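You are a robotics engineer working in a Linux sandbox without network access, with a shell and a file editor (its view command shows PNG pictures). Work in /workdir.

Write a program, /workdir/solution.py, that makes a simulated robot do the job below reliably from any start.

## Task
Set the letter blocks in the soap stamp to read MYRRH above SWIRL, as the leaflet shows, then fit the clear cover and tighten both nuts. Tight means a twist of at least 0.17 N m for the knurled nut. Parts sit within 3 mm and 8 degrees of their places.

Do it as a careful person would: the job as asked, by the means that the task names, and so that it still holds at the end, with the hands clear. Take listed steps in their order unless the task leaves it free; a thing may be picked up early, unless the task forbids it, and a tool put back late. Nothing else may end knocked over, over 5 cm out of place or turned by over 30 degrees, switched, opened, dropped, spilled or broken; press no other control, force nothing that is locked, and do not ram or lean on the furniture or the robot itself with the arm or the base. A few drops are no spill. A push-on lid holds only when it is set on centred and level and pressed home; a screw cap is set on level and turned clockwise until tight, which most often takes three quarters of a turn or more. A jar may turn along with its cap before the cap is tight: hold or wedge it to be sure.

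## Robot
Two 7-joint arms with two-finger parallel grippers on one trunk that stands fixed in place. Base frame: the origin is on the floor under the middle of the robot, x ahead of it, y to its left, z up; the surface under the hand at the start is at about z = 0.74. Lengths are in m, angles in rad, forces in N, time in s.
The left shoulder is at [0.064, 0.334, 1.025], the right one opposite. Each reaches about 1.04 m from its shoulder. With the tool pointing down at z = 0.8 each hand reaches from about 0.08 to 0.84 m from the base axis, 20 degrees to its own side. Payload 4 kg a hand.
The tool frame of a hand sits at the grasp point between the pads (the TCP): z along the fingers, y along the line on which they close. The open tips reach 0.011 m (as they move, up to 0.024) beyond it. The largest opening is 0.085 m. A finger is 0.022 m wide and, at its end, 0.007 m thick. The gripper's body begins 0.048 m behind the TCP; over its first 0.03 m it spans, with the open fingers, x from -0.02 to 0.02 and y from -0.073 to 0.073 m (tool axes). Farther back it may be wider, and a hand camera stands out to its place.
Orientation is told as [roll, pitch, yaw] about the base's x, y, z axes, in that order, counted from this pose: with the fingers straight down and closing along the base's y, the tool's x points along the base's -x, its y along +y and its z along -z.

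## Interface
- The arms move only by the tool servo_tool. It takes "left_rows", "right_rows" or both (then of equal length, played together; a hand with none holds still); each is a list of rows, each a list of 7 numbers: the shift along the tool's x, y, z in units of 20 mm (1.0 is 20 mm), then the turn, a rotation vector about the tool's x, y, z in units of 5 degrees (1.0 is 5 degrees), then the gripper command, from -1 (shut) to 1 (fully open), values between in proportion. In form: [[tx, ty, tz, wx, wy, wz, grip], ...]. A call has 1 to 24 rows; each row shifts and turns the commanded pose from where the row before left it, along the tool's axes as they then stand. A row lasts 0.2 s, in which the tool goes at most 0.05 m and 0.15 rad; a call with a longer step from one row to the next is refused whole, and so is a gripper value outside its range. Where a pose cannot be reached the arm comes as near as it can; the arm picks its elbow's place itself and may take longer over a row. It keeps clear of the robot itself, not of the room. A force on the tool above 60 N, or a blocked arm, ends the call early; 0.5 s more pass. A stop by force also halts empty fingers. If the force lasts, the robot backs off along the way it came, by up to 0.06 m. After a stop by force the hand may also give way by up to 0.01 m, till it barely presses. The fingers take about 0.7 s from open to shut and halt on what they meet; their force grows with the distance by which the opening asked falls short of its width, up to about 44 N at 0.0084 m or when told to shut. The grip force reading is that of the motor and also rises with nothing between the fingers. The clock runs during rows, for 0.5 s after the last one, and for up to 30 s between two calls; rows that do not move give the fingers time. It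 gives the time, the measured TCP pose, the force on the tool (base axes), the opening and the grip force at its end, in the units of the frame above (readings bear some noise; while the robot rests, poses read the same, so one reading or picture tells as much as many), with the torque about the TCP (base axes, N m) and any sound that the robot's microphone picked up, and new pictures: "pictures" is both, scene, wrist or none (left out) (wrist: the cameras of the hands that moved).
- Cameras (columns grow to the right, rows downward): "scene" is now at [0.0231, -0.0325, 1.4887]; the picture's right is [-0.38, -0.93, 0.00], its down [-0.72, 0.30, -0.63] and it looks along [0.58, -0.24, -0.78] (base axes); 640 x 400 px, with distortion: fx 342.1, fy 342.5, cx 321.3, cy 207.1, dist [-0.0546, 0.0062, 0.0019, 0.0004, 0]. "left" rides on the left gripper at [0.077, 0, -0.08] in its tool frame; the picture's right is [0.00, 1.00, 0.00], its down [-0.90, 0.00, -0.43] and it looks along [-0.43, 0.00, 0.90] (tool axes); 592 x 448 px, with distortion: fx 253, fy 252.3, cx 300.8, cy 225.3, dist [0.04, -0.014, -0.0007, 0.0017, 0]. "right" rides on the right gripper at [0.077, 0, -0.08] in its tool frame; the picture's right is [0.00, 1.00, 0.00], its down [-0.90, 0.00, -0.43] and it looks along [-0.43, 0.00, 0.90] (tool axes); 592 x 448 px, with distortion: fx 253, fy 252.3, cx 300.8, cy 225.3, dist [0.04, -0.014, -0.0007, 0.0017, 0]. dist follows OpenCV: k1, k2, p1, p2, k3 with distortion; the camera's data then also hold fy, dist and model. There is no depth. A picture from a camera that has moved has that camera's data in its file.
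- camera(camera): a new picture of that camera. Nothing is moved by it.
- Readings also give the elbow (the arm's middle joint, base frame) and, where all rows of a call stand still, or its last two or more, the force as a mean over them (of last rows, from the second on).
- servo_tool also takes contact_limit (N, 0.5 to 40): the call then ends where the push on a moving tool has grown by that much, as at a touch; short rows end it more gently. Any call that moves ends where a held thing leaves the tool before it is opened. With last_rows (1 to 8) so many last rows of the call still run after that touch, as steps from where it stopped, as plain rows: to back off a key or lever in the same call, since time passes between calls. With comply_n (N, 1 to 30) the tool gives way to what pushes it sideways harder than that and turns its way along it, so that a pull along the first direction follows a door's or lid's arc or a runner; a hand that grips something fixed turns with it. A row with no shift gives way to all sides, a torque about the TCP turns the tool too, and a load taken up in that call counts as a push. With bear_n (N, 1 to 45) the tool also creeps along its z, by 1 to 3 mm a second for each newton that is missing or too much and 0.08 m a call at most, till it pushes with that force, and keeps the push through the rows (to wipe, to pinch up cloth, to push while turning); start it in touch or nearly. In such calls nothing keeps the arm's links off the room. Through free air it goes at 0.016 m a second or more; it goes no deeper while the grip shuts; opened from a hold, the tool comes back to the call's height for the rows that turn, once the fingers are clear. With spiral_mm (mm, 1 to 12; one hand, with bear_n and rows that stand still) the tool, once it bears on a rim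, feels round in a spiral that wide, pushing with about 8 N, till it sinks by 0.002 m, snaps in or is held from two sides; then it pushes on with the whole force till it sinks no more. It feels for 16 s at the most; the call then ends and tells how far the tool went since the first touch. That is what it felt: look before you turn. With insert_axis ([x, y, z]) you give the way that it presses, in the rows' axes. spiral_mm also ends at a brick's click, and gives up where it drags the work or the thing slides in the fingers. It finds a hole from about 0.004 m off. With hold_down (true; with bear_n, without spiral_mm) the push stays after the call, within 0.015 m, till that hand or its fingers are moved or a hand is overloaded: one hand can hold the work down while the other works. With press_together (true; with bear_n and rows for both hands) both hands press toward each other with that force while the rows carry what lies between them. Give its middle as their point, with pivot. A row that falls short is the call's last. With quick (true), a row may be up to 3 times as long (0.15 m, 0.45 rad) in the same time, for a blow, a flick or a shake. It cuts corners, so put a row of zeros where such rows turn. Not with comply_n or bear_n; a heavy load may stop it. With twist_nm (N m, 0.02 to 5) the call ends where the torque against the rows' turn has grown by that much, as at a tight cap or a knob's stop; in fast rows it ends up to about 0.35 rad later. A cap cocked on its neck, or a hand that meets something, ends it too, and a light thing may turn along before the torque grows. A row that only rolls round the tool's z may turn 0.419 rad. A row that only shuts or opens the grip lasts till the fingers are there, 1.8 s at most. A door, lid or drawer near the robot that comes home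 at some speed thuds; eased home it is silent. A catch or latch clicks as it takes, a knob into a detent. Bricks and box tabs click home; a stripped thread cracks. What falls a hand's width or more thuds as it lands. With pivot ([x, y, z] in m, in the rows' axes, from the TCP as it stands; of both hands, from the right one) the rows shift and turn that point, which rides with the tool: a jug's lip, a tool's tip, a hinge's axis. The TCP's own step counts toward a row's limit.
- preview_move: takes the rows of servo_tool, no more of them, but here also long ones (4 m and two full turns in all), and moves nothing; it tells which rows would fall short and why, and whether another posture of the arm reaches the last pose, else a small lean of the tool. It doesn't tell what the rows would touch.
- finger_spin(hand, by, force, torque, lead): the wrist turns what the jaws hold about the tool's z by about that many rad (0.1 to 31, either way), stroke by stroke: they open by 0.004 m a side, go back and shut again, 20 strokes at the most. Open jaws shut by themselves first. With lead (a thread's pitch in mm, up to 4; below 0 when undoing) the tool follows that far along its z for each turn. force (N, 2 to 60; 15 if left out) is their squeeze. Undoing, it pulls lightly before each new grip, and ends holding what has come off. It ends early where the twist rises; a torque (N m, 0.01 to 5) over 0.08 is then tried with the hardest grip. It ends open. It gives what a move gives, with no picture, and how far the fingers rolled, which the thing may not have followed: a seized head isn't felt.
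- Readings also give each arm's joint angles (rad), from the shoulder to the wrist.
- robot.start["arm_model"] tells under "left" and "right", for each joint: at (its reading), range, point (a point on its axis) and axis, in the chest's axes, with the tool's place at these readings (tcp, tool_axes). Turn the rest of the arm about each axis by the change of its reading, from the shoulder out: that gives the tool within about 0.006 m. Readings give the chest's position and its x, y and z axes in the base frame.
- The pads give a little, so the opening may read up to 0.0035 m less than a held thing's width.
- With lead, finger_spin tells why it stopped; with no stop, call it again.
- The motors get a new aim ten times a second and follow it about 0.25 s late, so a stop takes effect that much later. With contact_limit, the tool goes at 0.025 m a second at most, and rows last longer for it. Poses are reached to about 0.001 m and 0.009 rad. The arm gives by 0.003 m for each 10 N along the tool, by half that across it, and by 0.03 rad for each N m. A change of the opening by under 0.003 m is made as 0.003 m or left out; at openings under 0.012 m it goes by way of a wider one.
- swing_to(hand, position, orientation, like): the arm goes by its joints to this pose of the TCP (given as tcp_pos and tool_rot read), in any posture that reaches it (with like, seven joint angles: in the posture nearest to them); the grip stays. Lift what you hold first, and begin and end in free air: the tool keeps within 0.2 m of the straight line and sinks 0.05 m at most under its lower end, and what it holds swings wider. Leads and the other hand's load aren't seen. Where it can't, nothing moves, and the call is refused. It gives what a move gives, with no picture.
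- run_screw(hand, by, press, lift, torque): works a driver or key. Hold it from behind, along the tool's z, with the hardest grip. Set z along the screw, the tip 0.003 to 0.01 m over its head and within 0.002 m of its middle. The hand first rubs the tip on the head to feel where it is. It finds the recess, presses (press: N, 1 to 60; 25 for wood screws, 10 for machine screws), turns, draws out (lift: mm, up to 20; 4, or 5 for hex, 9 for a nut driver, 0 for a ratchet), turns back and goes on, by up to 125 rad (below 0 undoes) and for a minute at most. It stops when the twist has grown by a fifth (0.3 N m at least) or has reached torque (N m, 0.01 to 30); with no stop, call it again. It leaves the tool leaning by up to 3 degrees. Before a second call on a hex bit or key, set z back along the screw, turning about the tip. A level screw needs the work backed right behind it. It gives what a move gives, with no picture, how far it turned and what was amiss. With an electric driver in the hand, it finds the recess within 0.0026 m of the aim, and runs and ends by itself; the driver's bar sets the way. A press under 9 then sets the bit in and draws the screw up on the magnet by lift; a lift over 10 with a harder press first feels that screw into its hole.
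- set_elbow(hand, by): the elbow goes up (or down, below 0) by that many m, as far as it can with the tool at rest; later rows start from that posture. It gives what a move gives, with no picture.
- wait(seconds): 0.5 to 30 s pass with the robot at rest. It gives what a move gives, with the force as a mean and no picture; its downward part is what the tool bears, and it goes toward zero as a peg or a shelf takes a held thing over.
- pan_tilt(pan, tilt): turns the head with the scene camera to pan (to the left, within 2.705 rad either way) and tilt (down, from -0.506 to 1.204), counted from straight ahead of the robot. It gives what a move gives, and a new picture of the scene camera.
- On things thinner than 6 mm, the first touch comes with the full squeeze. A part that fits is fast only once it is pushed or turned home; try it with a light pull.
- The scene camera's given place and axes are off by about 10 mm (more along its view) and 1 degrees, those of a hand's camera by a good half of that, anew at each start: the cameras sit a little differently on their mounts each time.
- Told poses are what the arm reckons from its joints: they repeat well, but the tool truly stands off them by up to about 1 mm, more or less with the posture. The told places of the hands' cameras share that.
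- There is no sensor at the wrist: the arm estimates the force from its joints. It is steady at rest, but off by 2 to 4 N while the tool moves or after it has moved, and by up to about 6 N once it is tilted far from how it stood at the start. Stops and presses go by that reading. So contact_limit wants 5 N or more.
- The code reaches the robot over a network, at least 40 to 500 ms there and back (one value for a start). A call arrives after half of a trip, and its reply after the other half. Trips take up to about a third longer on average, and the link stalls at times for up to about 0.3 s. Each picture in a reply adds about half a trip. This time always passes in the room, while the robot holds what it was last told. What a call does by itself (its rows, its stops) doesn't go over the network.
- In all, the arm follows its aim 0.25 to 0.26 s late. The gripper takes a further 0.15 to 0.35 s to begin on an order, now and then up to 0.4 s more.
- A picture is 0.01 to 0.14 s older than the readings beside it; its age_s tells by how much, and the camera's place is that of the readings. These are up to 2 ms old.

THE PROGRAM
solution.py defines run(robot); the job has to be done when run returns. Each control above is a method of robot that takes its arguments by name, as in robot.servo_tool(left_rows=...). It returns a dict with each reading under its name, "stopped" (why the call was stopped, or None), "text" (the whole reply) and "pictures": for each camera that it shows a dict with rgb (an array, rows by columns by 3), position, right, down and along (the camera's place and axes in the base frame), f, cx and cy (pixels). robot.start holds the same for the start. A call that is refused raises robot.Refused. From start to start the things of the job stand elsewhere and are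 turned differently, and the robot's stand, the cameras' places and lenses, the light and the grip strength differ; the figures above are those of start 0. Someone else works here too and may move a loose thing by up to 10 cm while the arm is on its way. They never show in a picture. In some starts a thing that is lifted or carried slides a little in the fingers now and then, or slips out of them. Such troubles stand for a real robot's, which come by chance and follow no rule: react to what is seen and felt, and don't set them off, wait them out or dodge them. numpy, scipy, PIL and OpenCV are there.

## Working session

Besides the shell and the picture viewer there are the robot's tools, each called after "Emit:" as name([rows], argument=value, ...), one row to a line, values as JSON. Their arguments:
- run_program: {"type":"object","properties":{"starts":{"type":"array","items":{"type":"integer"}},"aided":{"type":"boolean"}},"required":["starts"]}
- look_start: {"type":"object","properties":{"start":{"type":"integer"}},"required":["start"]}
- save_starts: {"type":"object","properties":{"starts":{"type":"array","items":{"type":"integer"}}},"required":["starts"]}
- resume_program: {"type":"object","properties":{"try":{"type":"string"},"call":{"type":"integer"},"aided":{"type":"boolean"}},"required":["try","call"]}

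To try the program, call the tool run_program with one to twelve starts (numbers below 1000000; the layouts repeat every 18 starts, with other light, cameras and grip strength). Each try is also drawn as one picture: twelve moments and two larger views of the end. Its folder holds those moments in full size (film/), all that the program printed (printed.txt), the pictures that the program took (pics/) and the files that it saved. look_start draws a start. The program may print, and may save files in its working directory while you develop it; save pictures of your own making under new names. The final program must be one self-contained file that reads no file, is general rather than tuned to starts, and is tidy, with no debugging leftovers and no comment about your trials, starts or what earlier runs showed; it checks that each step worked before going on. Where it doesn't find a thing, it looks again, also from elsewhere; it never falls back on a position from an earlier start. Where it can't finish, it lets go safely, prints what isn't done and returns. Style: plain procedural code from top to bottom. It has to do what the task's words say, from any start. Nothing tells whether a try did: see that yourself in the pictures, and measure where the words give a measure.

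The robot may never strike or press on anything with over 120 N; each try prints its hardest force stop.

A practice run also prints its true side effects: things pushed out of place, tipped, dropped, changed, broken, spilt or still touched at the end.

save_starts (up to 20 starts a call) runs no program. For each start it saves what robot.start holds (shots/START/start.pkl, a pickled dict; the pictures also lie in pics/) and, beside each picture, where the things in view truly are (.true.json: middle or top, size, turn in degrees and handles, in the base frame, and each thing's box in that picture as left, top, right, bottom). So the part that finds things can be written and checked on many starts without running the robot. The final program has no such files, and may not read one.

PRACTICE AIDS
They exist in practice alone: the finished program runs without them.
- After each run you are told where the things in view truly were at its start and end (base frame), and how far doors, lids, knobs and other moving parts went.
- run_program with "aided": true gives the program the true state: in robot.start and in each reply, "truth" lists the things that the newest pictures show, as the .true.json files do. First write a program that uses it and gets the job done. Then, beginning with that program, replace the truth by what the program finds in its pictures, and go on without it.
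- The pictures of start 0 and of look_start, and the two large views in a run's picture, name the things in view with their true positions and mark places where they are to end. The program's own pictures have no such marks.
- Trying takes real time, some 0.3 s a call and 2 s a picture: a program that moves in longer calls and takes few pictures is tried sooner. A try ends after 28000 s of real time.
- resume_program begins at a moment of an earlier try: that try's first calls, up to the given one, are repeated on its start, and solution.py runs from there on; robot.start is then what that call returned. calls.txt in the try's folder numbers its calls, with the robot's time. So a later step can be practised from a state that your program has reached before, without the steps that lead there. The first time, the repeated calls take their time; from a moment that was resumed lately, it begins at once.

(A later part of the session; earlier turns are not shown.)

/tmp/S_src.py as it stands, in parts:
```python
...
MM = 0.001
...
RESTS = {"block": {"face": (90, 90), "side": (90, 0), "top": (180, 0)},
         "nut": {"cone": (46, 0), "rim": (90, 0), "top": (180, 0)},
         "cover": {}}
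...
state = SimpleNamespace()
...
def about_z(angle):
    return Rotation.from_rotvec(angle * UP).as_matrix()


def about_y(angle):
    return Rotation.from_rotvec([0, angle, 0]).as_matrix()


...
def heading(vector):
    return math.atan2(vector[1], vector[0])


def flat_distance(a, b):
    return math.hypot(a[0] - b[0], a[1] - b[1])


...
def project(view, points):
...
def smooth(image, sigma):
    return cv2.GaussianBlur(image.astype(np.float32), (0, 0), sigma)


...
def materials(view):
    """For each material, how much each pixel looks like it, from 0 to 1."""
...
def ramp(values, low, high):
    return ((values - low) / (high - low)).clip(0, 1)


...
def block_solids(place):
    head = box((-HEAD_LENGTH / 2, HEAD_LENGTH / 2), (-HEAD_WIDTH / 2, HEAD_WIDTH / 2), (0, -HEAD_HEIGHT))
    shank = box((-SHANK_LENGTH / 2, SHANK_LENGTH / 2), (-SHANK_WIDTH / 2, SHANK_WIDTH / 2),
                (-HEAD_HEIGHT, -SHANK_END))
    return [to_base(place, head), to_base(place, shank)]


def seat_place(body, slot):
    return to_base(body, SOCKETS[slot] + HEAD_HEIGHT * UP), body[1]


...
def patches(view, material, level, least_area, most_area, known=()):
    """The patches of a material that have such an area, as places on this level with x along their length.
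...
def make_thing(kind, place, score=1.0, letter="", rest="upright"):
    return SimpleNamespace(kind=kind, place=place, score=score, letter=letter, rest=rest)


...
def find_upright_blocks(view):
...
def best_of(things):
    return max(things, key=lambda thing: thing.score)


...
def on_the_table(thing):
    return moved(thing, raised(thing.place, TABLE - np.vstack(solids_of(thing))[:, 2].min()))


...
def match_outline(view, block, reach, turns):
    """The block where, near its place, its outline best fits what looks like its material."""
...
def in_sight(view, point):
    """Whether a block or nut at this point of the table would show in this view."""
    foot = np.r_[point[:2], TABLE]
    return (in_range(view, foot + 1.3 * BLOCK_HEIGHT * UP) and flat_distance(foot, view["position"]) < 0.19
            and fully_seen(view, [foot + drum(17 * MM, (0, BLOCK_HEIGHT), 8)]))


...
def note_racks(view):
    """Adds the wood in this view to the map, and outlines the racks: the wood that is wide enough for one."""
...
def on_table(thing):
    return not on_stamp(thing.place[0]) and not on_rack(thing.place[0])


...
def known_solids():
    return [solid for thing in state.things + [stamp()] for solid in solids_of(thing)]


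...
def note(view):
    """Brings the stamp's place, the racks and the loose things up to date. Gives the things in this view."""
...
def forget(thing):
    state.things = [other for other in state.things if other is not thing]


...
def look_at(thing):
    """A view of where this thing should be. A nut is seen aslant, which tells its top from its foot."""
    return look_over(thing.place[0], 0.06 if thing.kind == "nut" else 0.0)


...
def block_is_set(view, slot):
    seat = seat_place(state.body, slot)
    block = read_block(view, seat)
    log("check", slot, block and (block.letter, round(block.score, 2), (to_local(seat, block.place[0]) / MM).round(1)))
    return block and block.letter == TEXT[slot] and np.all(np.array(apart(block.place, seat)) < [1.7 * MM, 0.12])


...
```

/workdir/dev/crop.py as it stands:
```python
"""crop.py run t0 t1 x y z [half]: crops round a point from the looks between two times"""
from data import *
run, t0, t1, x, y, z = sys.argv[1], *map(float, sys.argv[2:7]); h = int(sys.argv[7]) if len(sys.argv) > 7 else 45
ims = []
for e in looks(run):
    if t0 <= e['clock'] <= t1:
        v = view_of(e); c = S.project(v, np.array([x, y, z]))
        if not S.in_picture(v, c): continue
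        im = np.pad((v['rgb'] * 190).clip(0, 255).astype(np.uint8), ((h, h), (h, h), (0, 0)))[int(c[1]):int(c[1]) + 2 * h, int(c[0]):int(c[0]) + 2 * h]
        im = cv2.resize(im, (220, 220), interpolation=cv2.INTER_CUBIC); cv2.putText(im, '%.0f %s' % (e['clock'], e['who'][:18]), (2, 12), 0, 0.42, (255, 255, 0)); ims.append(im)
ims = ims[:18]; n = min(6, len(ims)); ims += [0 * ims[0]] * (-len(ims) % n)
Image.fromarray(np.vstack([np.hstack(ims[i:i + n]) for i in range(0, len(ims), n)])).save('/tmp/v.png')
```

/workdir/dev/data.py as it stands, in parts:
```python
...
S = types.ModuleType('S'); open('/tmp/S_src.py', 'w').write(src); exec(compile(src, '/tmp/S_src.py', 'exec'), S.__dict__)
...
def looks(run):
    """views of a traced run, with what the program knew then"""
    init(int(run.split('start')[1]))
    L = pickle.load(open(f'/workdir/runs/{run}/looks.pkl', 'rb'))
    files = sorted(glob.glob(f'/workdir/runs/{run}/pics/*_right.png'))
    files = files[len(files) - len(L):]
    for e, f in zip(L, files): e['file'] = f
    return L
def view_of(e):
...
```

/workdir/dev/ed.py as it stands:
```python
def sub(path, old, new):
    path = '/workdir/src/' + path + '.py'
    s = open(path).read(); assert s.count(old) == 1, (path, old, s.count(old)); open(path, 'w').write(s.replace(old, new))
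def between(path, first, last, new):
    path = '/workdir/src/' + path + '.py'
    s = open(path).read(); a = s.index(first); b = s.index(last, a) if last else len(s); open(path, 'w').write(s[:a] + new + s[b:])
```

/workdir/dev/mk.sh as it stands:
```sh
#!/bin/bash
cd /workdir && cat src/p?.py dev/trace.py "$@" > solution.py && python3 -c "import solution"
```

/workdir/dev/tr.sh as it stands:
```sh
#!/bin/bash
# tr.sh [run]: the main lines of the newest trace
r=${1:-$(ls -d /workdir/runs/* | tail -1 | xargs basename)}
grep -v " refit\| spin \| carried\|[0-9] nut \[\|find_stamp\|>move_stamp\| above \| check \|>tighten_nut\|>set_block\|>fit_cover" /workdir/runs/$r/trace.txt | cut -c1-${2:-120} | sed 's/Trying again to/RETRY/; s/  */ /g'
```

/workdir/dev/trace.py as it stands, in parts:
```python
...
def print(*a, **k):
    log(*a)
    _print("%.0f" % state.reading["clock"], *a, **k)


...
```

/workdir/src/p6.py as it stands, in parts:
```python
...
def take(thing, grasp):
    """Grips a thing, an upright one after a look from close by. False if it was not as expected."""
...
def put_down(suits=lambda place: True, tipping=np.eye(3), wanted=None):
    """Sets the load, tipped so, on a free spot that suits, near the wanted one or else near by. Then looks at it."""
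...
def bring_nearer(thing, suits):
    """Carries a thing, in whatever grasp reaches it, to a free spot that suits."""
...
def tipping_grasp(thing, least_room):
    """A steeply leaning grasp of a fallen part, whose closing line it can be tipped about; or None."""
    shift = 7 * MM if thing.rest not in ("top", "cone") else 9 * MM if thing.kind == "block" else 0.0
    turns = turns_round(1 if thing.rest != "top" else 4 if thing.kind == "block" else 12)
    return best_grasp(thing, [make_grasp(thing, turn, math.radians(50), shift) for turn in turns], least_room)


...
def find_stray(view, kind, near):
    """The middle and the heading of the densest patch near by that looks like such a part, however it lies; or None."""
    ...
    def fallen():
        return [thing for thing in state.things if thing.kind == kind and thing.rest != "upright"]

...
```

View /tmp/v.png

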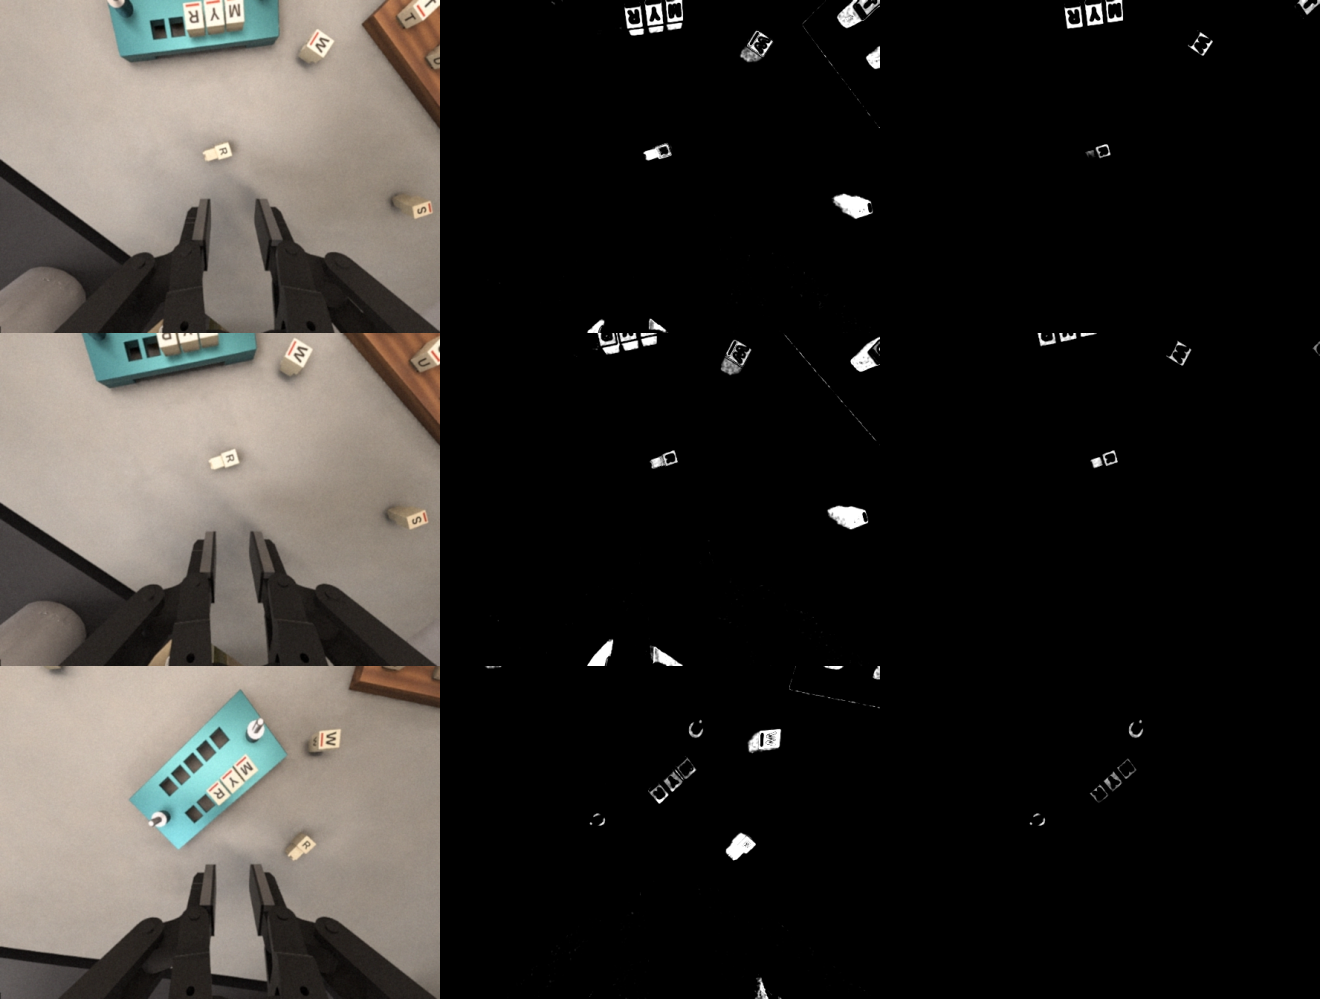

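```bash
cd /workdir/dev; cat > t41.py <<'EOF'
from data import *
import multiprocessing as mp
def cands(v,known,k):
    m=S.materials(v); base=m.setdefault('cream0',m['cream'])
    m['cream']=cv2.morphologyEx(base,cv2.MORPH_CLOSE,cv2.getStructuringElement(cv2.MORPH_ELLIPSE,(k,k))) if k else base
    out=[]
    for place in S.patches(v,'cream',S.TABLE+0.01,1.5e-4,1.3e-3,known):
        if S.in_sight(v,place[0]):
            g=[S.on_the_table(S.make_thing('block',place,rest=r)) for r in S.RESTS['block']]
            b=S.best_of(S.match_outline(v,x,0.009,range(0,360,15)) for x in g)
            if S.on_table(b): out.append(b)
    return out
def job(run):
    S.log=lambda *a:None
    R=[]
    for e in looks(run):
        if e['load'] or e['body'] is None or not any(w in e['who'] for w in ('look_at','rescue','search','do_the')) or len(e['filled'])==10: continue
        v=view_of(e)
        S.state.filled=e['filled']
        found=S.find_upright_blocks(v)
        S.state.things=[t for t in S.state.things if t.rest=='upright']+found
        S.note_racks(v)
        known=S.known_solids()
        C={k:cands(v,known,k) for k in (0,9,13)}
        allc=[]
        for k in C:
            for b in C[k]:
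                if all(S.flat_distance(b.place[0],a)>0.015 for a in allc): allc.append(b.place[0])
        for a in allc:
            row=[]
            for k in C:
                b=[b for b in C[k] if S.flat_distance(b.place[0],a)<=0.015]
                row.append((round(b[0].score,2),b[0].rest,int(np.degrees(S.heading(b[0].place[1][:,0])))) if b else (0,'',0))
            R.append((run,round(e['clock']),a.round(3),row))
    return R
runs=[os.path.basename(p) for p in sorted(glob.glob('/workdir/runs/03[78]*'))]
with mp.Pool(2) as p: R=sum(p.map(job,runs,1),[])
pickle.dump(R,open('/tmp/R41.pkl','wb'))
A=np.array([[x[0] for x in r[3]] for r in R]); print(len(A))
for k in range(3): print(np.histogram(A[:,k],[0,0.01,0.6,0.7,0.75,0.78,0.81,0.84,0.87,0.9,0.93,1.01])[0])
for r,a in zip(R,A):
    if a.max()>0.76 and a.min()<0.86 or a.max()>0.8 and len({x[1] for x in r[3]})>1: print(r[0][2:],r[1],r[2][:2],*r[3])
EOF
time OMP_NUM_THREADS=1 python3 t41.py
```

```text
222
[ 23   0   0   0   5   5  12   9  20  16 132]
[  8   0   0   1   1   9   8   7  12  31 145]
[  0   0   0   2   1   5   5  10  16  28 155]
7_start12 336 [ 0.488 -0.223] (0.83, 'face', -33) (0.86, 'face', -35) (0.87, 'face', -34)
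7_start12 338 [ 0.489 -0.222] (0.79, 'face', -32) (0.86, 'face', -33) (0.86, 'face', -33)
7_start12 342 [ 0.489 -0.223] (0.78, 'face', -33) (0.83, 'face', -31) (0.83, 'face', -31)
7_start15 136 [ 0.59  -0.314] (0.83, 'face', -83) (0.83, 'face', -83) (0.83, 'face', -83)
7_start15 138 [ 0.589 -0.304] (0.82, 'face', 87) (0.81, 'face', 88) (0.81, 'face', 88)
7_start16 459 [ 0.48 -0.3 ] (0.91, 'top', 134) (0.94, 'top', -46) (0.96, 'face', -135)
7_start16 478 [ 0.485 -0.3  ] (0.88, 'top', 119) (0.92, 'top', 119) (0.94, 'face', -150)
7_start16 480 [ 0.486 -0.3  ] (0.86, 'top', -60) (0.92, 'face', -151) (0.94, 'face', -150)
7_start16 525 [ 0.465 -0.279] (0, '', 0) (0.87, 'top', -59) (0.92, 'face', -150)
7_start16 526 [ 0.466 -0.278] (0, '', 0) (0.87, 'top', 120) (0.92, 'face', -151)
7_start16 529 [ 0.474 -0.273] (0.77, 'face', 31) (0.92, 'face', -150) (0.93, 'face', -150)
7_start16 531 [ 0.466 -0.278] (0, '', 0) (0.88, 'top', 119) (0.95, 'face', -149)
7_start16 532 [ 0.465 -0.278] (0, '', 0) (0.87, 'top', 119) (0.94, 'face', -149)
7_start16 568 [ 0.463 -0.281] (0.83, 'face', -149) (0.92, 'face', -149) (0.94, 'face', -149)
7_start16 569 [ 0.463 -0.281] (0.81, 'face', -149) (0.91, 'face', -149) (0.92, 'face', -149)
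7_start16 591 [ 0.464 -0.28 ] (0.84, 'face', 119) (0.92, 'face', 119) (0.94, 'face', 119)
7_start16 593 [ 0.465 -0.28 ] (0.84, 'face', 119) (0.92, 'face', 119) (0.94, 'face', 119)
7_start16 692 [ 0.469 -0.279] (0.88, 'top', -44) (0.92, 'face', 39) (0.95, 'face', 38)
7_start16 711 [ 0.464 -0.281] (0.83, 'top', 149) (0.86, 'top', 149) (0.86, 'top', 148)
7_start16 713 [ 0.464 -0.281] (0.81, 'top', 154) (0.85, 'top', 152) (0.85, 'top', 153)
7_start16 716 [ 0.465 -0.279] (0.86, 'top', -30) (0.9, 'face', 61) (0.94, 'face', 61)
7_start17 104 [ 0.498 -0.2  ] (0.97, 'face', 121) (0.97, 'face', 121) (0.97, 'side', 121)
8_start12 110 [ 0.475 -0.116] (0.84, 'face', 61) (0.9, 'face', 61) (0.9, 'face', 61)
8_start12 144 [ 0.465 -0.12 ] (0.84, 'face', 120) (0.86, 'face', 118) (0.86, 'face', 117)
8_start12 305 [ 0.38  -0.339] (0.82, 'face', -136) (0.89, 'face', -137) (0.89, 'face', -136)
8_start12 319 [ 0.379 -0.338] (0.83, 'face', -142) (0.92, 'face', -142) (0.92, 'face', -142)
8_start12 344 [ 0.385 -0.34 ] (0.78, 'face', -30) (0.82, 'face', -31) (0.9, 'face', -30)
8_start12 346 [ 0.385 -0.34 ] (0, '', 0) (0, '', 0) (0.85, 'face', -30)
8_start12 389 [ 0.38  -0.349] (0, '', 0) (0.76, 'face', -30) (0.84, 'face', -29)
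8_start12 391 [ 0.38 -0.35] (0.75, 'face', -30) (0.82, 'face', -30) (0.86, 'face', -32)
8_start12 430 [ 0.363 -0.355] (0.78, 'face', -27) (0.83, 'face', -26) (0.88, 'face', -25)
8_start12 444 [ 0.363 -0.355] (0.76, 'face', -24) (0.81, 'face', -24) (0.86, 'face', -27)
8_start12 458 [ 0.363 -0.354] (0, '', 0) (0.78, 'face', -25) (0.86, 'face', -25)
8_start12 489 [ 0.387 -0.361] (0.81, 'face', -31) (0.89, 'face', -31) (0.91, 'face', -30)
8_start12 490 [ 0.387 -0.361] (0, '', 0) (0.78, 'face', -31) (0.87, 'face', -30)
8_start12 502 [ 0.387 -0.361] (0, '', 0) (0.78, 'face', -31) (0.87, 'face', -30)
8_start12 514 [ 0.387 -0.361] (0.75, 'face', -31) (0.79, 'face', -31) (0.88, 'face', -30)
8_start12 537 [ 0.387 -0.361] (0.8, 'face', -30) (0.84, 'face', -30) (0.9, 'face', -31)
8_start12 549 [ 0.387 -0.361] (0.76, 'face', -31) (0.8, 'face', -30) (0.88, 'face', -32)
8_start12 560 [ 0.387 -0.361] (0, '', 0) (0, '', 0) (0.86, 'face', -31)
8_start12 572 [ 0.387 -0.361] (0, '', 0) (0.79, 'face', -31) (0.88, 'face', -32)
8_start16 368 [ 0.506 -0.209] (0, '', 0) (0.8, 'top', -171) (0.8, 'top', -170)
8_start16 370 [ 0.506 -0.21 ] (0, '', 0) (0.86, 'face', -87) (0.88, 'face', 90)
8_start16 398 [ 0.505 -0.209] (0, '', 0) (0, '', 0) (0.81, 'top', 171)
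8_start16 401 [ 0.506 -0.21 ] (0, '', 0) (0, '', 0) (0.77, 'top', -173)
8_start16 407 [ 0.505 -0.21 ] (0, '', 0) (0.79, 'top', -3) (0.8, 'top', -4)
8_start16 409 [ 0.505 -0.21 ] (0, '', 0) (0, '', 0) (0.8, 'top', -3)
8_start16 418 [ 0.506 -0.209] (0, '', 0) (0, '', 0) (0.79, 'top', 7)
8_start16 421 [ 0.505 -0.2  ] (0, '', 0) (0, '', 0) (0.87, 'face', 92)
8_start16 427 [ 0.505 -0.21 ] (0, '', 0) (0.78, 'top', 173) (0.8, 'top', 172)
8_start16 429 [ 0.506 -0.209] (0, '', 0) (0.81, 'top', -169) (0.82, 'top', -168)
8_start16 438 [ 0.505 -0.2  ] (0.81, 'face', 89) (0.92, 'face', 90) (0.92, 'face', 90)
8_start16 440 [ 0.505 -0.199] (0.81, 'face', 89) (0.91, 'face', 90) (0.92, 'face', 90)
8_start17 872 [ 0.614 -0.375] (0.96, 'top', 56) (0.97, 'side', 135) (0.97, 'side', 134)
8_start4 231 [ 0.407 -0.519] (0.97, 'side', 90) (0.97, 'face', 90) (0.97, 'face', 90)
real	2m3.587s
user	4m0.415s
sys	0m2.997s
```

```bash
cd /workdir/dev; ./tr.sh 038_start16 150 | awk '$1>318 && $1<470'; python3 crop.py 038_start16 360 445 0.506 -0.209 0.75 40; cp /tmp/v.png /tmp/a.png;  python3 crop.py 038_start17 866 900 0.614 -0.375 0.75 40; python3 -c "
from PIL import Image
a,b=Image.open('/tmp/a.png'),Image.open('/tmp/v.png'); c=Image.new('RGB',(1320,a.size[1]+b.size[1])); c.paste(a,(0,0)); c.paste(b,(0,a.size[1])); c.save('/tmp/v.png')"; ./tr.sh 038_start17 150 | awk '$1>860 && $1<960'
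```

```text
 319.7 FORCED DROP block [ 0.649 -0.19 0.803] rel [-76. 57. 33.]
 323.8 RETRY set H in socket 5: the part slipped out of the fingers.
 332.6 >raise_up block face [ 0.6335 -0.2517 0.749 ] -94 s0.87
 334.6 >take block face [ 0.6341 -0.2513 0.749 ] -97 s0.96 turn 4.71 lean 0.00 room 0.012
 344.2 >put_down block
 366.9 >rescue ('block', array([ 0.505, -0.2 , 0.749]))
 368.5 stray [ 0.505 -0.208 0.774] 0.36
 370.4 stray [ 0.595 -0.228 0.774] 0.37
 378.9 pinch [ 0.595 -0.228 0.8006] 90.0 0.04
 384.2 pinched [ 0.5946 -0.2282 0.8004] 0.0
 385.6 >rescue ('block', array([ 0.595, -0.228, 0.774]))
 392.9 stray [ 0.518 -0.217 0.774] 0.15
 392.9 >rescue ('block', array([ 0.595, -0.228, 0.774]))
 395.0 stray [ 0.518 -0.217 0.774] 0.15
 395.0 >search ('gather', array([ 0.505, -0.2 , 0.749]))
 403.5 >raise_up block face [ 0.5062 -0.1989 0.749 ] 87 s0.89
 407.1 >rescue ('block', array([ 0.505, -0.2 , 0.749]))
 408.7 stray [ 0.595 -0.227 0.774] 0.38
 411.1 stray [ 0.518 -0.217 0.774] 0.18
 411.1 >rescue ('block', array([ 0.595, -0.227, 0.774]))
 413.1 stray [ 0.516 -0.217 0.774] 0.21
 413.1 >rescue ('block', array([ 0.595, -0.227, 0.774]))
 415.1 stray [ 0.516 -0.217 0.774] 0.2
 415.1 >search ('gather', array([ 0.505, -0.2 , 0.749]))
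 423.7 >raise_up block face [ 0.5055 -0.1989 0.749 ] 88 s0.87
 427.3 >rescue ('block', array([ 0.505, -0.2 , 0.749]))
 428.9 stray [ 0.595 -0.227 0.774] 0.4
 431.3 stray [ 0.519 -0.215 0.774] 0.23
 431.3 >rescue ('block', array([ 0.595, -0.227, 0.774]))
 433.3 stray [ 0.518 -0.216 0.774] 0.22
 433.3 >rescue ('block', array([ 0.595, -0.227, 0.774]))
 435.3 stray [ 0.517 -0.217 0.774] 0.22
 435.3 >search ('gather', array([ 0.505, -0.2 , 0.749]))
 437.9 >raise_up block face [ 0.5052 -0.1996 0.749 ] 89 s0.81
 439.7 >take block face [ 0.5055 -0.1991 0.749 ] 89 s0.81 turn 0.00 lean 0.87 room 0.016
 455.9 >put_down block
 455.9 high carry
 861.8 FORCED DROP block [ 0.647 -0.392 0.821] rel [ 80. 116. 51.]
 865.9 RETRY set I in socket 8: the part slipped out of the fingers.
 875.1 >raise_up block top [ 0.6137 -0.3748 0.748 ] 56 s0.96
 877.5 >take block side [ 0.6144 -0.3729 0.7475] 134 s0.99 turn 1.57 lean 0.00 room 0.014
 887.6 >put_down block
 900.8 >raise_up block side [ 0.4453 -0.3595 0.7475] 90 s0.98
 902.7 >take block side [ 0.4453 -0.3595 0.7475] 89 s0.98 turn 0.00 lean 0.87 room 0.014
 919.8 >put_down block
 919.8 high carry
 947.7 >take block I upright [ 0.4455 -0.3396 0.7685] 88 s0.94 turn 3.14 lean 0.00 room 0.032
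```

View /tmp/v.png

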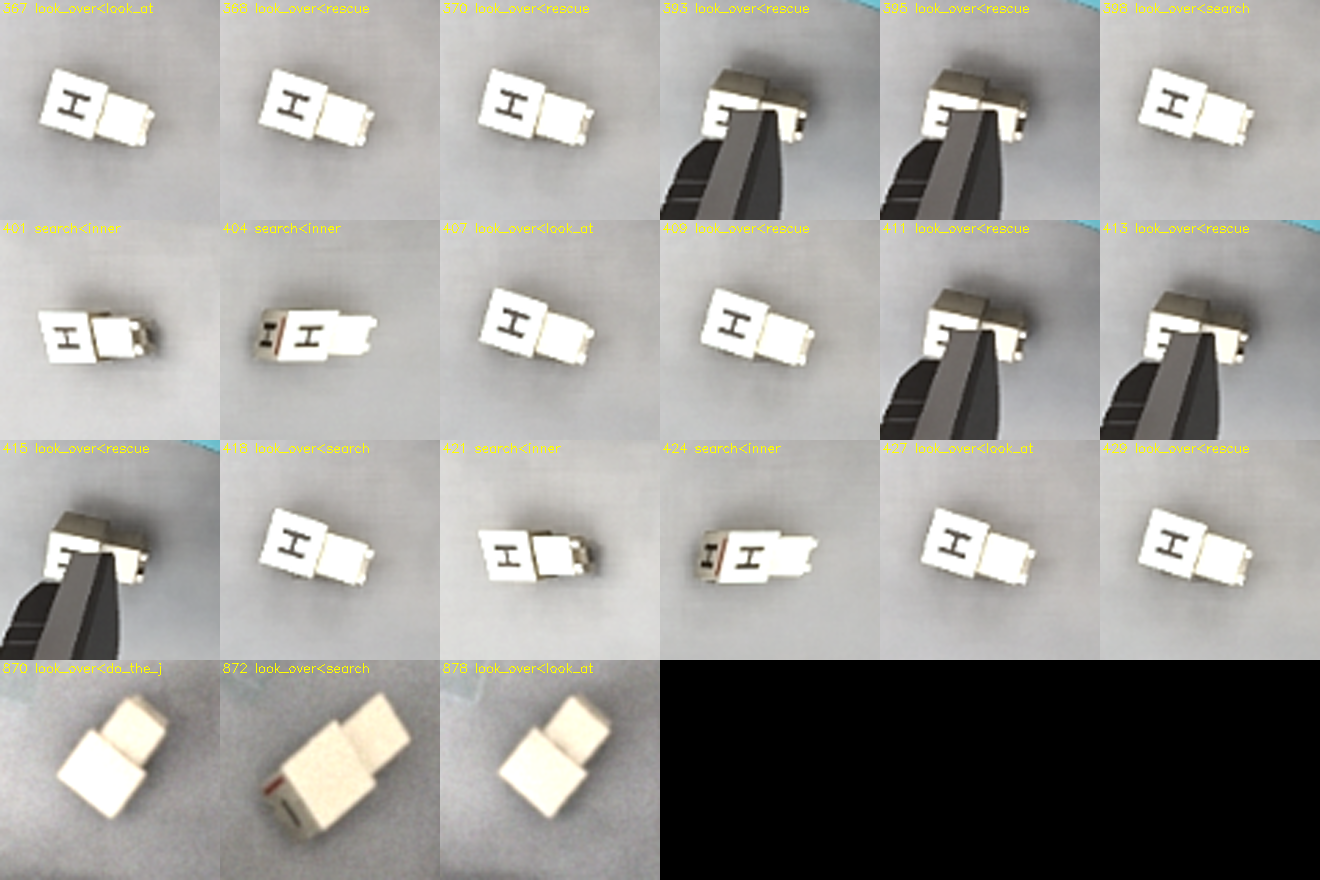

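```bash
cd /workdir/dev; cat > t40.py <<'EOF'
from data import *
rows=[]
for run,ts,p in (('038_start16',(367,407),[0.505,-0.2,0.755]),('038_start12',(346,),[0.385,-0.34,0.755])):
  for e in looks(run):
    if round(e['clock']) in ts:
        v=view_of(e); m=S.materials(v)
        raw=pic(e['file'])['rgb']
        c=S.project(v,np.array(p)).astype(int)
        sl=np.s_[c[1]-30:c[1]+30,c[0]-30:c[0]+30]
        r=raw[sl].reshape(-1,3); top=r[np.argsort(r.sum(1,dtype=int))[-200:]]
        n=v['rgb'][sl].reshape(-1,3)[np.argsort(r.sum(1,dtype=int))[-200:]]
        print(e['clock'],'table',np.median(r,0),'top',np.median(top,0),np.median(n,0).round(3), 'max',raw.reshape(-1,3).max(0))
        red,green,blue=cv2.split(S.smooth(v['rgb'],0.8)); light=(red+green+blue)/3; warm=(red-blue)/(light+0.1)
        grey=S.ramp(-np.abs(warm),-0.09,-0.05)*S.ramp(light,0.45,0.6)+1e-3
        rel=light*S.smooth(grey,18)/S.smooth(grey*light,18).clip(1e-4)
        print('rel',np.percentile(rel[sl],[50,92,95,99]).round(2))
        g=lambda x:np.dstack([x.clip(0,1)*255]*3).astype(np.uint8)
        rows.append(np.hstack([cv2.resize(x[sl],(240,240),interpolation=cv2.INTER_NEAREST) for x in (raw,g(m['cream']),g(v['overexposed']),g(S.ramp(rel,1.12,1.28)),g(warm*5+0.5))]))
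Image.fromarray(np.vstack(rows)).save('/tmp/v.png')
EOF
python3 t40.py
```

```text
366.9 table [160.5 150.  140. ] top [229. 223. 210.] [1.431 1.477 1.479] max [255 231 218]
rel [0.97 1.35 1.36 1.39]
407.1 table [154. 144. 135.] top [220. 214. 201.] [1.438 1.486 1.478] max [250 225 213]
rel [0.97 1.35 1.36 1.39]
345.7 table [188. 175. 163.] top [255. 249. 230.] [1.614 1.705 1.716] max [255 255 242]
rel [0.98 1.3  1.32 1.34]
```

View /tmp/v.png

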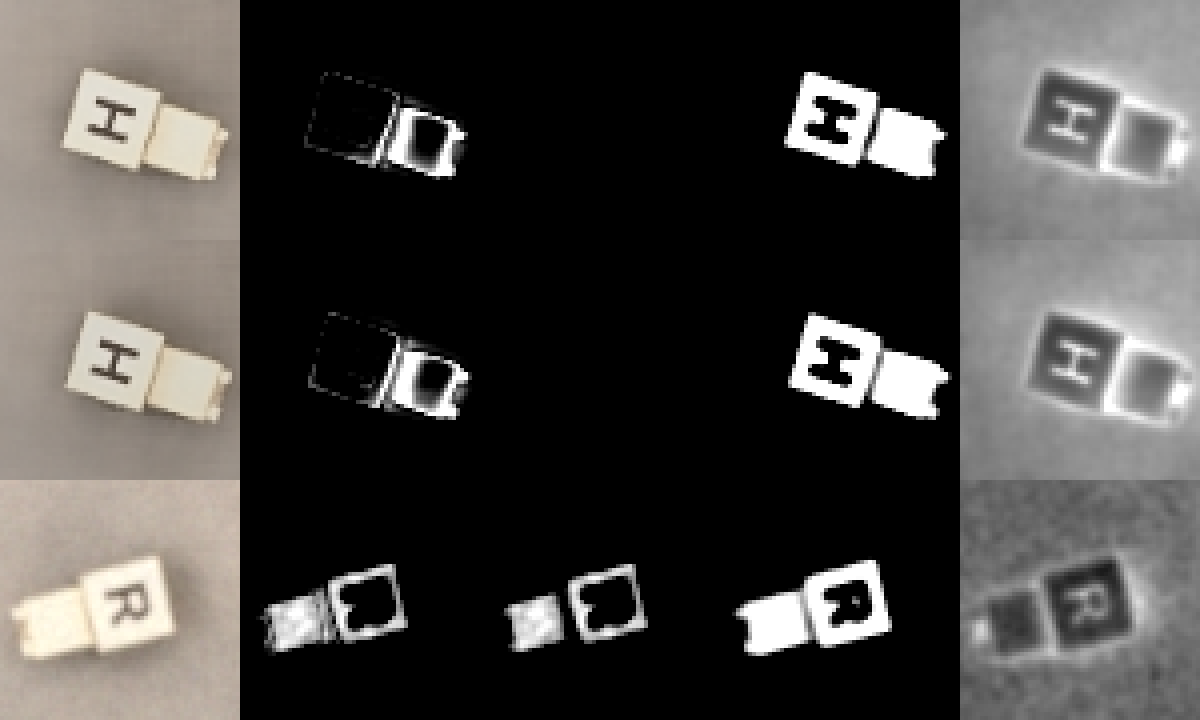

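```bash
cd /workdir/dev; cat > /tmp/e.py <<'EOF'
import sys; sys.path.insert(0,'/workdir/dev')
from ed import sub, between
sub('p2','''    view["overexposed"] = ramp(smooth(view["rgb"][..., :2].min(2), 0.8), 235, 250)
''','')
sub('p2','''np.maximum(ramp(relative, 1.12, 1.28) * ramp(warm, -0.01, 0.02), view["overexposed"])''','''ramp(relative, 1.12, 1.28) * ramp(warm, -0.16, -0.11)''')
EOF
python3 /tmp/e.py; cp /tmp/R41.pkl /tmp/R41_old.pkl; sed -i "s/for k in (0,9,13)/for k in (0,7,13)/" t41.py; time OMP_NUM_THREADS=1 python3 t41.py; grep -n '"cream"' ../src/*.py
```

```text
225
[  0   0   0   0   0   2   7  17  31  21 147]
[  0   0   0   0   0   1   2   1   9  19 193]
[  0   0   0   0   0   2   2   0   8  16 197]
7_start12 338 [ 0.489 -0.222] (0.8, 'face', -39) (0.84, 'face', -32) (0.83, 'face', -31)
7_start12 342 [ 0.488 -0.222] (0.83, 'face', -32) (0.87, 'face', -32) (0.87, 'face', -33)
7_start15 136 [ 0.592 -0.313] (0.82, 'side', -81) (0.82, 'side', -81) (0.82, 'face', -82)
7_start15 138 [ 0.589 -0.304] (0.8, 'face', 87) (0.8, 'face', 88) (0.79, 'face', 88)
7_start15 318 [ 0.603 -0.25 ] (0.84, 'side', 64) (0.82, 'side', 64) (0.78, 'side', 64)
7_start17 104 [ 0.498 -0.2  ] (0.97, 'face', 121) (0.97, 'side', 121) (0.97, 'side', 121)
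8_start12 305 [ 0.38  -0.339] (0.84, 'face', -137) (0.89, 'face', -137) (0.9, 'face', -137)
8_start12 319 [ 0.379 -0.338] (0.82, 'face', -142) (0.9, 'face', -142) (0.94, 'face', -142)
8_start12 346 [ 0.385 -0.34 ] (0.85, 'face', -30) (0.92, 'face', -30) (0.93, 'face', -30)
8_start12 389 [ 0.38 -0.35] (0.83, 'face', -31) (0.9, 'face', -31) (0.91, 'face', -31)
8_start12 391 [ 0.38 -0.35] (0.84, 'face', -31) (0.91, 'face', -31) (0.92, 'face', -31)
8_start12 430 [ 0.363 -0.355] (0.82, 'face', -28) (0.89, 'face', -28) (0.89, 'face', -28)
8_start12 444 [ 0.363 -0.355] (0.82, 'face', -28) (0.88, 'face', -25) (0.89, 'face', -27)
8_start12 458 [ 0.363 -0.355] (0.83, 'face', -28) (0.9, 'face', -28) (0.91, 'face', -28)
8_start12 490 [ 0.388 -0.361] (0.85, 'face', -30) (0.93, 'face', -30) (0.93, 'face', -30)
8_start12 502 [ 0.387 -0.361] (0.85, 'face', -31) (0.93, 'face', -31) (0.93, 'face', -31)
8_start12 514 [ 0.387 -0.361] (0.85, 'face', -30) (0.93, 'face', -30) (0.94, 'face', -30)
8_start12 526 [ 0.387 -0.361] (0.85, 'face', -30) (0.93, 'face', -30) (0.93, 'face', -31)
8_start12 549 [ 0.388 -0.361] (0.85, 'face', -31) (0.93, 'face', -31) (0.94, 'face', -31)
8_start12 560 [ 0.388 -0.361] (0.85, 'face', -31) (0.92, 'face', -31) (0.93, 'face', -31)
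8_start12 572 [ 0.387 -0.361] (0.85, 'face', -31) (0.92, 'face', -30) (0.93, 'face', -30)
8_start16 401 [ 0.505 -0.2  ] (0.85, 'face', 92) (0.95, 'face', 92) (0.95, 'face', 92)
8_start17 872 [ 0.614 -0.375] (0.96, 'top', 56) (0.97, 'top', 55) (0.97, 'side', 134)
8_start4 231 [ 0.407 -0.519] (0.97, 'side', 90) (0.97, 'face', 90) (0.97, 'face', 90)
../src/p1.py:70:MATERIAL = {"block": "cream", "spare": "cream", "nut": "dim", "cover": "wood"}
../src/p2.py:109:            "cream": np.maximum(sallow, bright) * ramp(-ruddy, -0.16, -0.1),
../src/p4.py:230:        score, place = best_match(view, materials(view)["cream"], lambda place: silhouette(
../src/p4.py:239:    for place in patches(view, "cream", TABLE + 10 * MM, 1.5e-4, 1.3e-3, known):
real	2m7.096s
user	4m7.428s
sys	0m3.196s
```

```bash
cd /workdir/dev; cat > /tmp/e.py <<'EOF'
import sys; sys.path.insert(0,'/workdir/dev')
from ed import sub, between
sub('p2','''            "cream": np.maximum(sallow, bright) * ramp(-ruddy, -0.16, -0.1),
''','''            "cream": closed(np.maximum(sallow, bright) * ramp(-ruddy, -0.16, -0.1), 9),
''')
sub('p2','''cv2.morphologyEx(np.minimum(light, 1.1), cv2.MORPH_CLOSE, np.ones((61, 61), np.uint8))''','''closed(np.minimum(light, 1.1), 61)''')
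sub('p2','''def tealness(view):''','''def closed(image, size):
    """The image with its dark gaps, up to this many pixels wide, filled in."""
    return cv2.morphologyEx(image, cv2.MORPH_CLOSE, np.ones((size, size), np.uint8))


def tealness(view):''')
sub('p3','''    paper = cv2.morphologyEx((materials(view)["paper"] > 0.5).astype(np.uint8), cv2.MORPH_CLOSE,
                             np.ones((7, 7), np.uint8))
''','''    paper = closed((materials(view)["paper"] > 0.5).astype(np.uint8), 7)
''')
sub('p3','''    cell, kernel = 1.5 * MM, np.ones((3, 3), np.uint8)
''','''    cell = 1.5 * MM
''')
sub('p3','''cv2.morphologyEx(cv2.morphologyEx(mask, cv2.MORPH_CLOSE, kernel), cv2.MORPH_OPEN, kernel)''','''cv2.morphologyEx(closed(mask, 3), cv2.MORPH_OPEN, np.ones((3, 3), np.uint8))''')
sub('p5','''    wide = cv2.morphologyEx(state.wood, cv2.MORPH_CLOSE, np.ones((7, 7), np.uint8))
    wide = cv2.dilate(cv2.erode(wide, ''','''    wide = cv2.dilate(cv2.erode(closed(state.wood, 7), ''')
sub('p6','''    if kind == "block":
        image = cv2.morphologyEx(image, cv2.MORPH_CLOSE, np.ones((11, 11), np.uint8))
''','')
sub('p6','''        solids += [block_solids(seat_place(state.body, slot))[0] for slot in state.filled if block_is_set(view, slot)]
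''','''        seats = {slot: seat_place(state.body, slot) for slot in state.filled}
        solids += [block_solids(seat)[0] for slot, seat in seats.items()
                   if block_is_set(view, slot) or not in_sight(view, seat[0])]
''')
between('p6','def raise_up(thing):','            return\n','''def seen_close_by(fallen):
    """A fallen part as a new look shows it, if need be a second one from the side; None if it is not there."""
    for aside in (0.0, 0.05):
        forget(fallen)
        for seen in note(look_at(fallen, aside)):
            near = flat_distance(seen.place[0], fallen.place[0]) < 0.025
            if near and seen.kind == fallen.kind:
                return seen
    return None


def raise_up(thing):
    """One step toward standing a fallen part up: tips it over, or lays it where there is room for that."""
    thing = seen_close_by(thing)
    if thing is None or thing.rest == "upright":
        return
    grasp = tipping_grasp(thing, 3 * MM) if state.misses < 2 else None
    if grasp is None:
        bring_nearer(thing, lambda laid: tipping_grasp(laid, 10 * MM))
    elif take(thing, grasp):
        angle = math.radians(min(90, RESTS[thing.kind][thing.rest][0]))
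        put_down(tipping=about_y(-angle) @ about_z(-grasp.turn))
''')
sub('p5','''def look_at(thing):''','''def look_at(thing, aside=0.0):''')
sub('p5','''0.06 if thing.kind == "nut" else 0.0)''','''aside + 0.06 * (thing.kind == "nut"))''')
EOF
cat ed.py; python3 /tmp/e.py; grep -n "MORPH_CLOSE" ../src/*.py; sed -n '/^def seen_close_by/,/^def find_stray/p' ../src/p6.py
cat > t42.py <<'EOF'
from data import *
import re
for run in [os.path.basename(p) for p in sorted(glob.glob('/workdir/runs/03[78]*'))]:
    T=open(f'/workdir/runs/{run}/trace.txt').read().splitlines()
    st={}; kind=None
    for l in T:
        m=re.match(r" *([\d.]+) >rescue \('(\w+)'",l)
        if m: kind=m[2]
        m=re.match(r" *([\d.]+) stray \[(.*)\] ([\d.]+)",l)
        if m and kind=='block': st[float(m[1])]=(np.array(m[2].split(),float),float(m[3]))
    if not st: continue
    for e in looks(run):
        t=[t for t in st if abs(t-e['clock'])<0.06]
        if t:
            out=[]; S.log=lambda *a: out.append(a) if a[0]=='stray' else None
            v=view_of(e); S.note_racks(v); S.find_stray(v,'block',v['position'])
            print(run[2:],t[0],st[t[0]][0][:2],st[t[0]][1],'->',out[0][1][:2],out[0][2])
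EOF
python3 t42.py
```

```text
def sub(path, old, new):
    path = '/workdir/src/' + path + '.py'
    s = open(path).read(); assert s.count(old) == 1, (path, old, s.count(old)); open(path, 'w').write(s.replace(old, new))
def between(path, first, last, new):
    path = '/workdir/src/' + path + '.py'
    s = open(path).read(); a = s.index(first); b = s.index(last, a) if last else len(s); open(path, 'w').write(s[:a] + new + s[b:])
../src/p2.py:90:    return cv2.morphologyEx(image, cv2.MORPH_CLOSE, np.ones((size, size), np.uint8))
def seen_close_by(fallen):
    """A fallen part as a new look shows it, if need be a second one from the side; None if it is not there."""
    for aside in (0.0, 0.05):
        forget(fallen)
        for seen in note(look_at(fallen, aside)):
            near = flat_distance(seen.place[0], fallen.place[0]) < 0.025
            if near and seen.kind == fallen.kind:
                return seen
    return None


def raise_up(thing):
    """One step toward standing a fallen part up: tips it over, or lays it where there is room for that."""
    thing = seen_close_by(thing)
    if thing is None or thing.rest == "upright":
        return
    grasp = tipping_grasp(thing, 3 * MM) if state.misses < 2 else None
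    if grasp is None:
        bring_nearer(thing, lambda laid: tipping_grasp(laid, 10 * MM))
    elif take(thing, grasp):
        angle = math.radians(min(90, RESTS[thing.kind][thing.rest][0]))
        put_down(tipping=about_y(-angle) @ about_z(-grasp.turn))
            return


def look_alikes(view, kind):
    """The solids of the known things that are of much the same colour as parts of this kind."""
    solids = [solid for thing in state.things if MATERIAL[thing.kind] == MATERIAL[kind] for solid in solids_of(thing)]
    if kind == "block":
        solids += stud_solids(state.body)
        seats = {slot: seat_place(state.body, slot) for slot in state.filled}
        solids += [block_solids(seat)[0] for slot, seat in seats.items()
                   if block_is_set(view, slot) or not in_sight(view, seat[0])]
    return solids + [solid for end in state.nutted for solid in nut_solids(nut_place(state.body, end))]


def find_stray(view, kind, near):Traceback (most recent call last):
  File "/workdir/dev/t42.py", line 1, in <module>
    from data import *
  File "/workdir/dev/data.py", line 5, in <module>
    S = types.ModuleType('S'); open('/tmp/S_src.py', 'w').write(src); exec(compile(src, '/tmp/S_src.py', 'exec'), S.__dict__)
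                                                                           ~~~~~~~^^^^^^^^^^^^^^^^^^^^^^^^^^^^^^
  File "/tmp/S_src.py", line 1628
    return
IndentationError: unexpected indent
```

```bash
cd /workdir/dev; cat > /tmp/e.py <<'EOF'
import sys; sys.path.insert(0,'/workdir/dev')
from ed import sub, between
sub('p6','''-grasp.turn))
            return
''','''-grasp.turn))
''')
sub('p6','''if near and seen.kind == fallen.kind:''','''if near and seen.kind == fallen.kind and seen.rest != "upright":''')
sub('p6','''if thing is None or thing.rest == "upright":''','''if thing is None:''')
EOF
python3 /tmp/e.py; python3 t42.py
```

```text
7_start11 319.6 [ 0.564 -0.294] 0.75 -> [ 0.564 -0.294] 0.76
7_start11 322.4 [ 0.563 -0.294] 0.69 -> [ 0.562 -0.294] 0.7
7_start11 676.5 [ 0.494 -0.339] 0.0 -> [ 0.494 -0.338] 0.0
7_start11 679.1 [ 0.494 -0.338] 0.02 -> [ 0.494 -0.337] 0.02
7_start11 681.9 [ 0.493 -0.337] 0.02 -> [ 0.494 -0.337] 0.02
7_start12 341.6 [ 0.481 -0.22 ] 0.42 -> [ 0.481 -0.221] 0.53
7_start16 160.0 [ 0.592 -0.247] 0.55 -> [ 0.593 -0.246] 0.58
7_start16 161.8 [ 0.592 -0.247] 0.49 -> [ 0.592 -0.247] 0.53
7_start16 277.2 [ 0.48  -0.262] 0.59 -> [ 0.481 -0.263] 0.59
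7_start16 526.1 [ 0.466 -0.277] 0.46 -> [ 0.467 -0.277] 0.53
7_start16 530.6 [ 0.467 -0.277] 0.51 -> [ 0.468 -0.276] 0.53
7_start16 532.2 [ 0.467 -0.277] 0.48 -> [ 0.468 -0.277] 0.53
8_start12 345.7 [ 0.448 -0.284] 0.38 -> [ 0.381 -0.338] 0.52
8_start12 351.7 [ 0.394 -0.333] 0.55 -> [ 0.393 -0.334] 0.54
8_start12 390.9 [ 0.449 -0.283] 0.5 -> [ 0.378 -0.346] 0.52
8_start12 397.1 [ 0.388 -0.341] 0.6 -> [ 0.389 -0.341] 0.6
8_start12 443.8 [ 0.449 -0.283] 0.53 -> [ 0.362 -0.351] 0.53
8_start12 449.8 [ 0.375 -0.35 ] 0.3 -> [ 0.375 -0.349] 0.32
8_start12 451.7 [ 0.375 -0.349] 0.32 -> [ 0.375 -0.349] 0.34
8_start12 457.7 [ 0.361 -0.352] 0.46 -> [ 0.361 -0.352] 0.52
8_start12 490.5 [ 0.43 -0.27] 0.66 -> [ 0.385 -0.359] 0.51
8_start15 512.7 [ 0.556 -0.397] 0.67 -> [ 0.557 -0.396] 0.69
8_start15 515.1 [ 0.556 -0.397] 0.67 -> [ 0.556 -0.397] 0.68
8_start15 770.7 [ 0.342 -0.439] 0.46 -> [ 0.343 -0.446] 0.41
8_start16 109.2 [ 0.68  -0.177] 0.4 -> [ 0.68  -0.171] 0.63
8_start16 368.5 [ 0.505 -0.208] 0.36 -> [ 0.505 -0.202] 0.53
8_start16 370.4 [ 0.595 -0.228] 0.37 -> [ 0.505 -0.203] 0.53
8_start16 392.9 [ 0.518 -0.217] 0.15 -> [ 0.518 -0.218] 0.14
8_start16 395.0 [ 0.518 -0.217] 0.15 -> [ 0.518 -0.218] 0.14
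8_start16 408.7 [ 0.595 -0.227] 0.38 -> [ 0.505 -0.203] 0.54
8_start16 411.1 [ 0.518 -0.217] 0.18 -> [ 0.518 -0.217] 0.17
8_start16 413.1 [ 0.516 -0.217] 0.21 -> [ 0.518 -0.216] 0.18
8_start16 415.1 [ 0.516 -0.217] 0.2 -> [ 0.518 -0.216] 0.18
8_start16 428.9 [ 0.595 -0.227] 0.4 -> [ 0.505 -0.203] 0.54
8_start16 431.3 [ 0.519 -0.215] 0.23 -> [ 0.519 -0.216] 0.2
8_start16 433.3 [ 0.518 -0.216] 0.22 -> [ 0.518 -0.216] 0.2
8_start16 435.3 [ 0.517 -0.217] 0.22 -> [ 0.517 -0.216] 0.2
8_start17 307.6 [ 0.514 -0.303] 0.58 -> [ 0.515 -0.304] 0.6
8_start17 309.8 [ 0.515 -0.305] 0.61 -> [ 0.515 -0.306] 0.63
8_start17 406.4 [ 0.565 -0.326] 0.7 -> [ 0.566 -0.326] 0.72
8_start17 408.9 [ 0.565 -0.326] 0.69 -> [ 0.565 -0.326] 0.71
8_start17 596.8 [ 0.535 -0.278] 0.63 -> [ 0.536 -0.278] 0.63
8_start17 599.0 [ 0.535 -0.277] 0.62 -> [ 0.535 -0.277] 0.62
8_start4 109.9 [ 0.44  -0.721] 0.76 -> [ 0.442 -0.72 ] 0.77
8_start4 324.9 [ 0.508 -0.431] 0.62 -> [ 0.508 -0.431] 0.64
8_start4 326.7 [ 0.509 -0.43 ] 0.6 -> [ 0.509 -0.431] 0.62
```

```bash
cd /workdir; dev/mk.sh; python3 -c "import ast;ast.parse(open('solution.py').read())"; grep -c FORCED solution.py
```

```text
0
```

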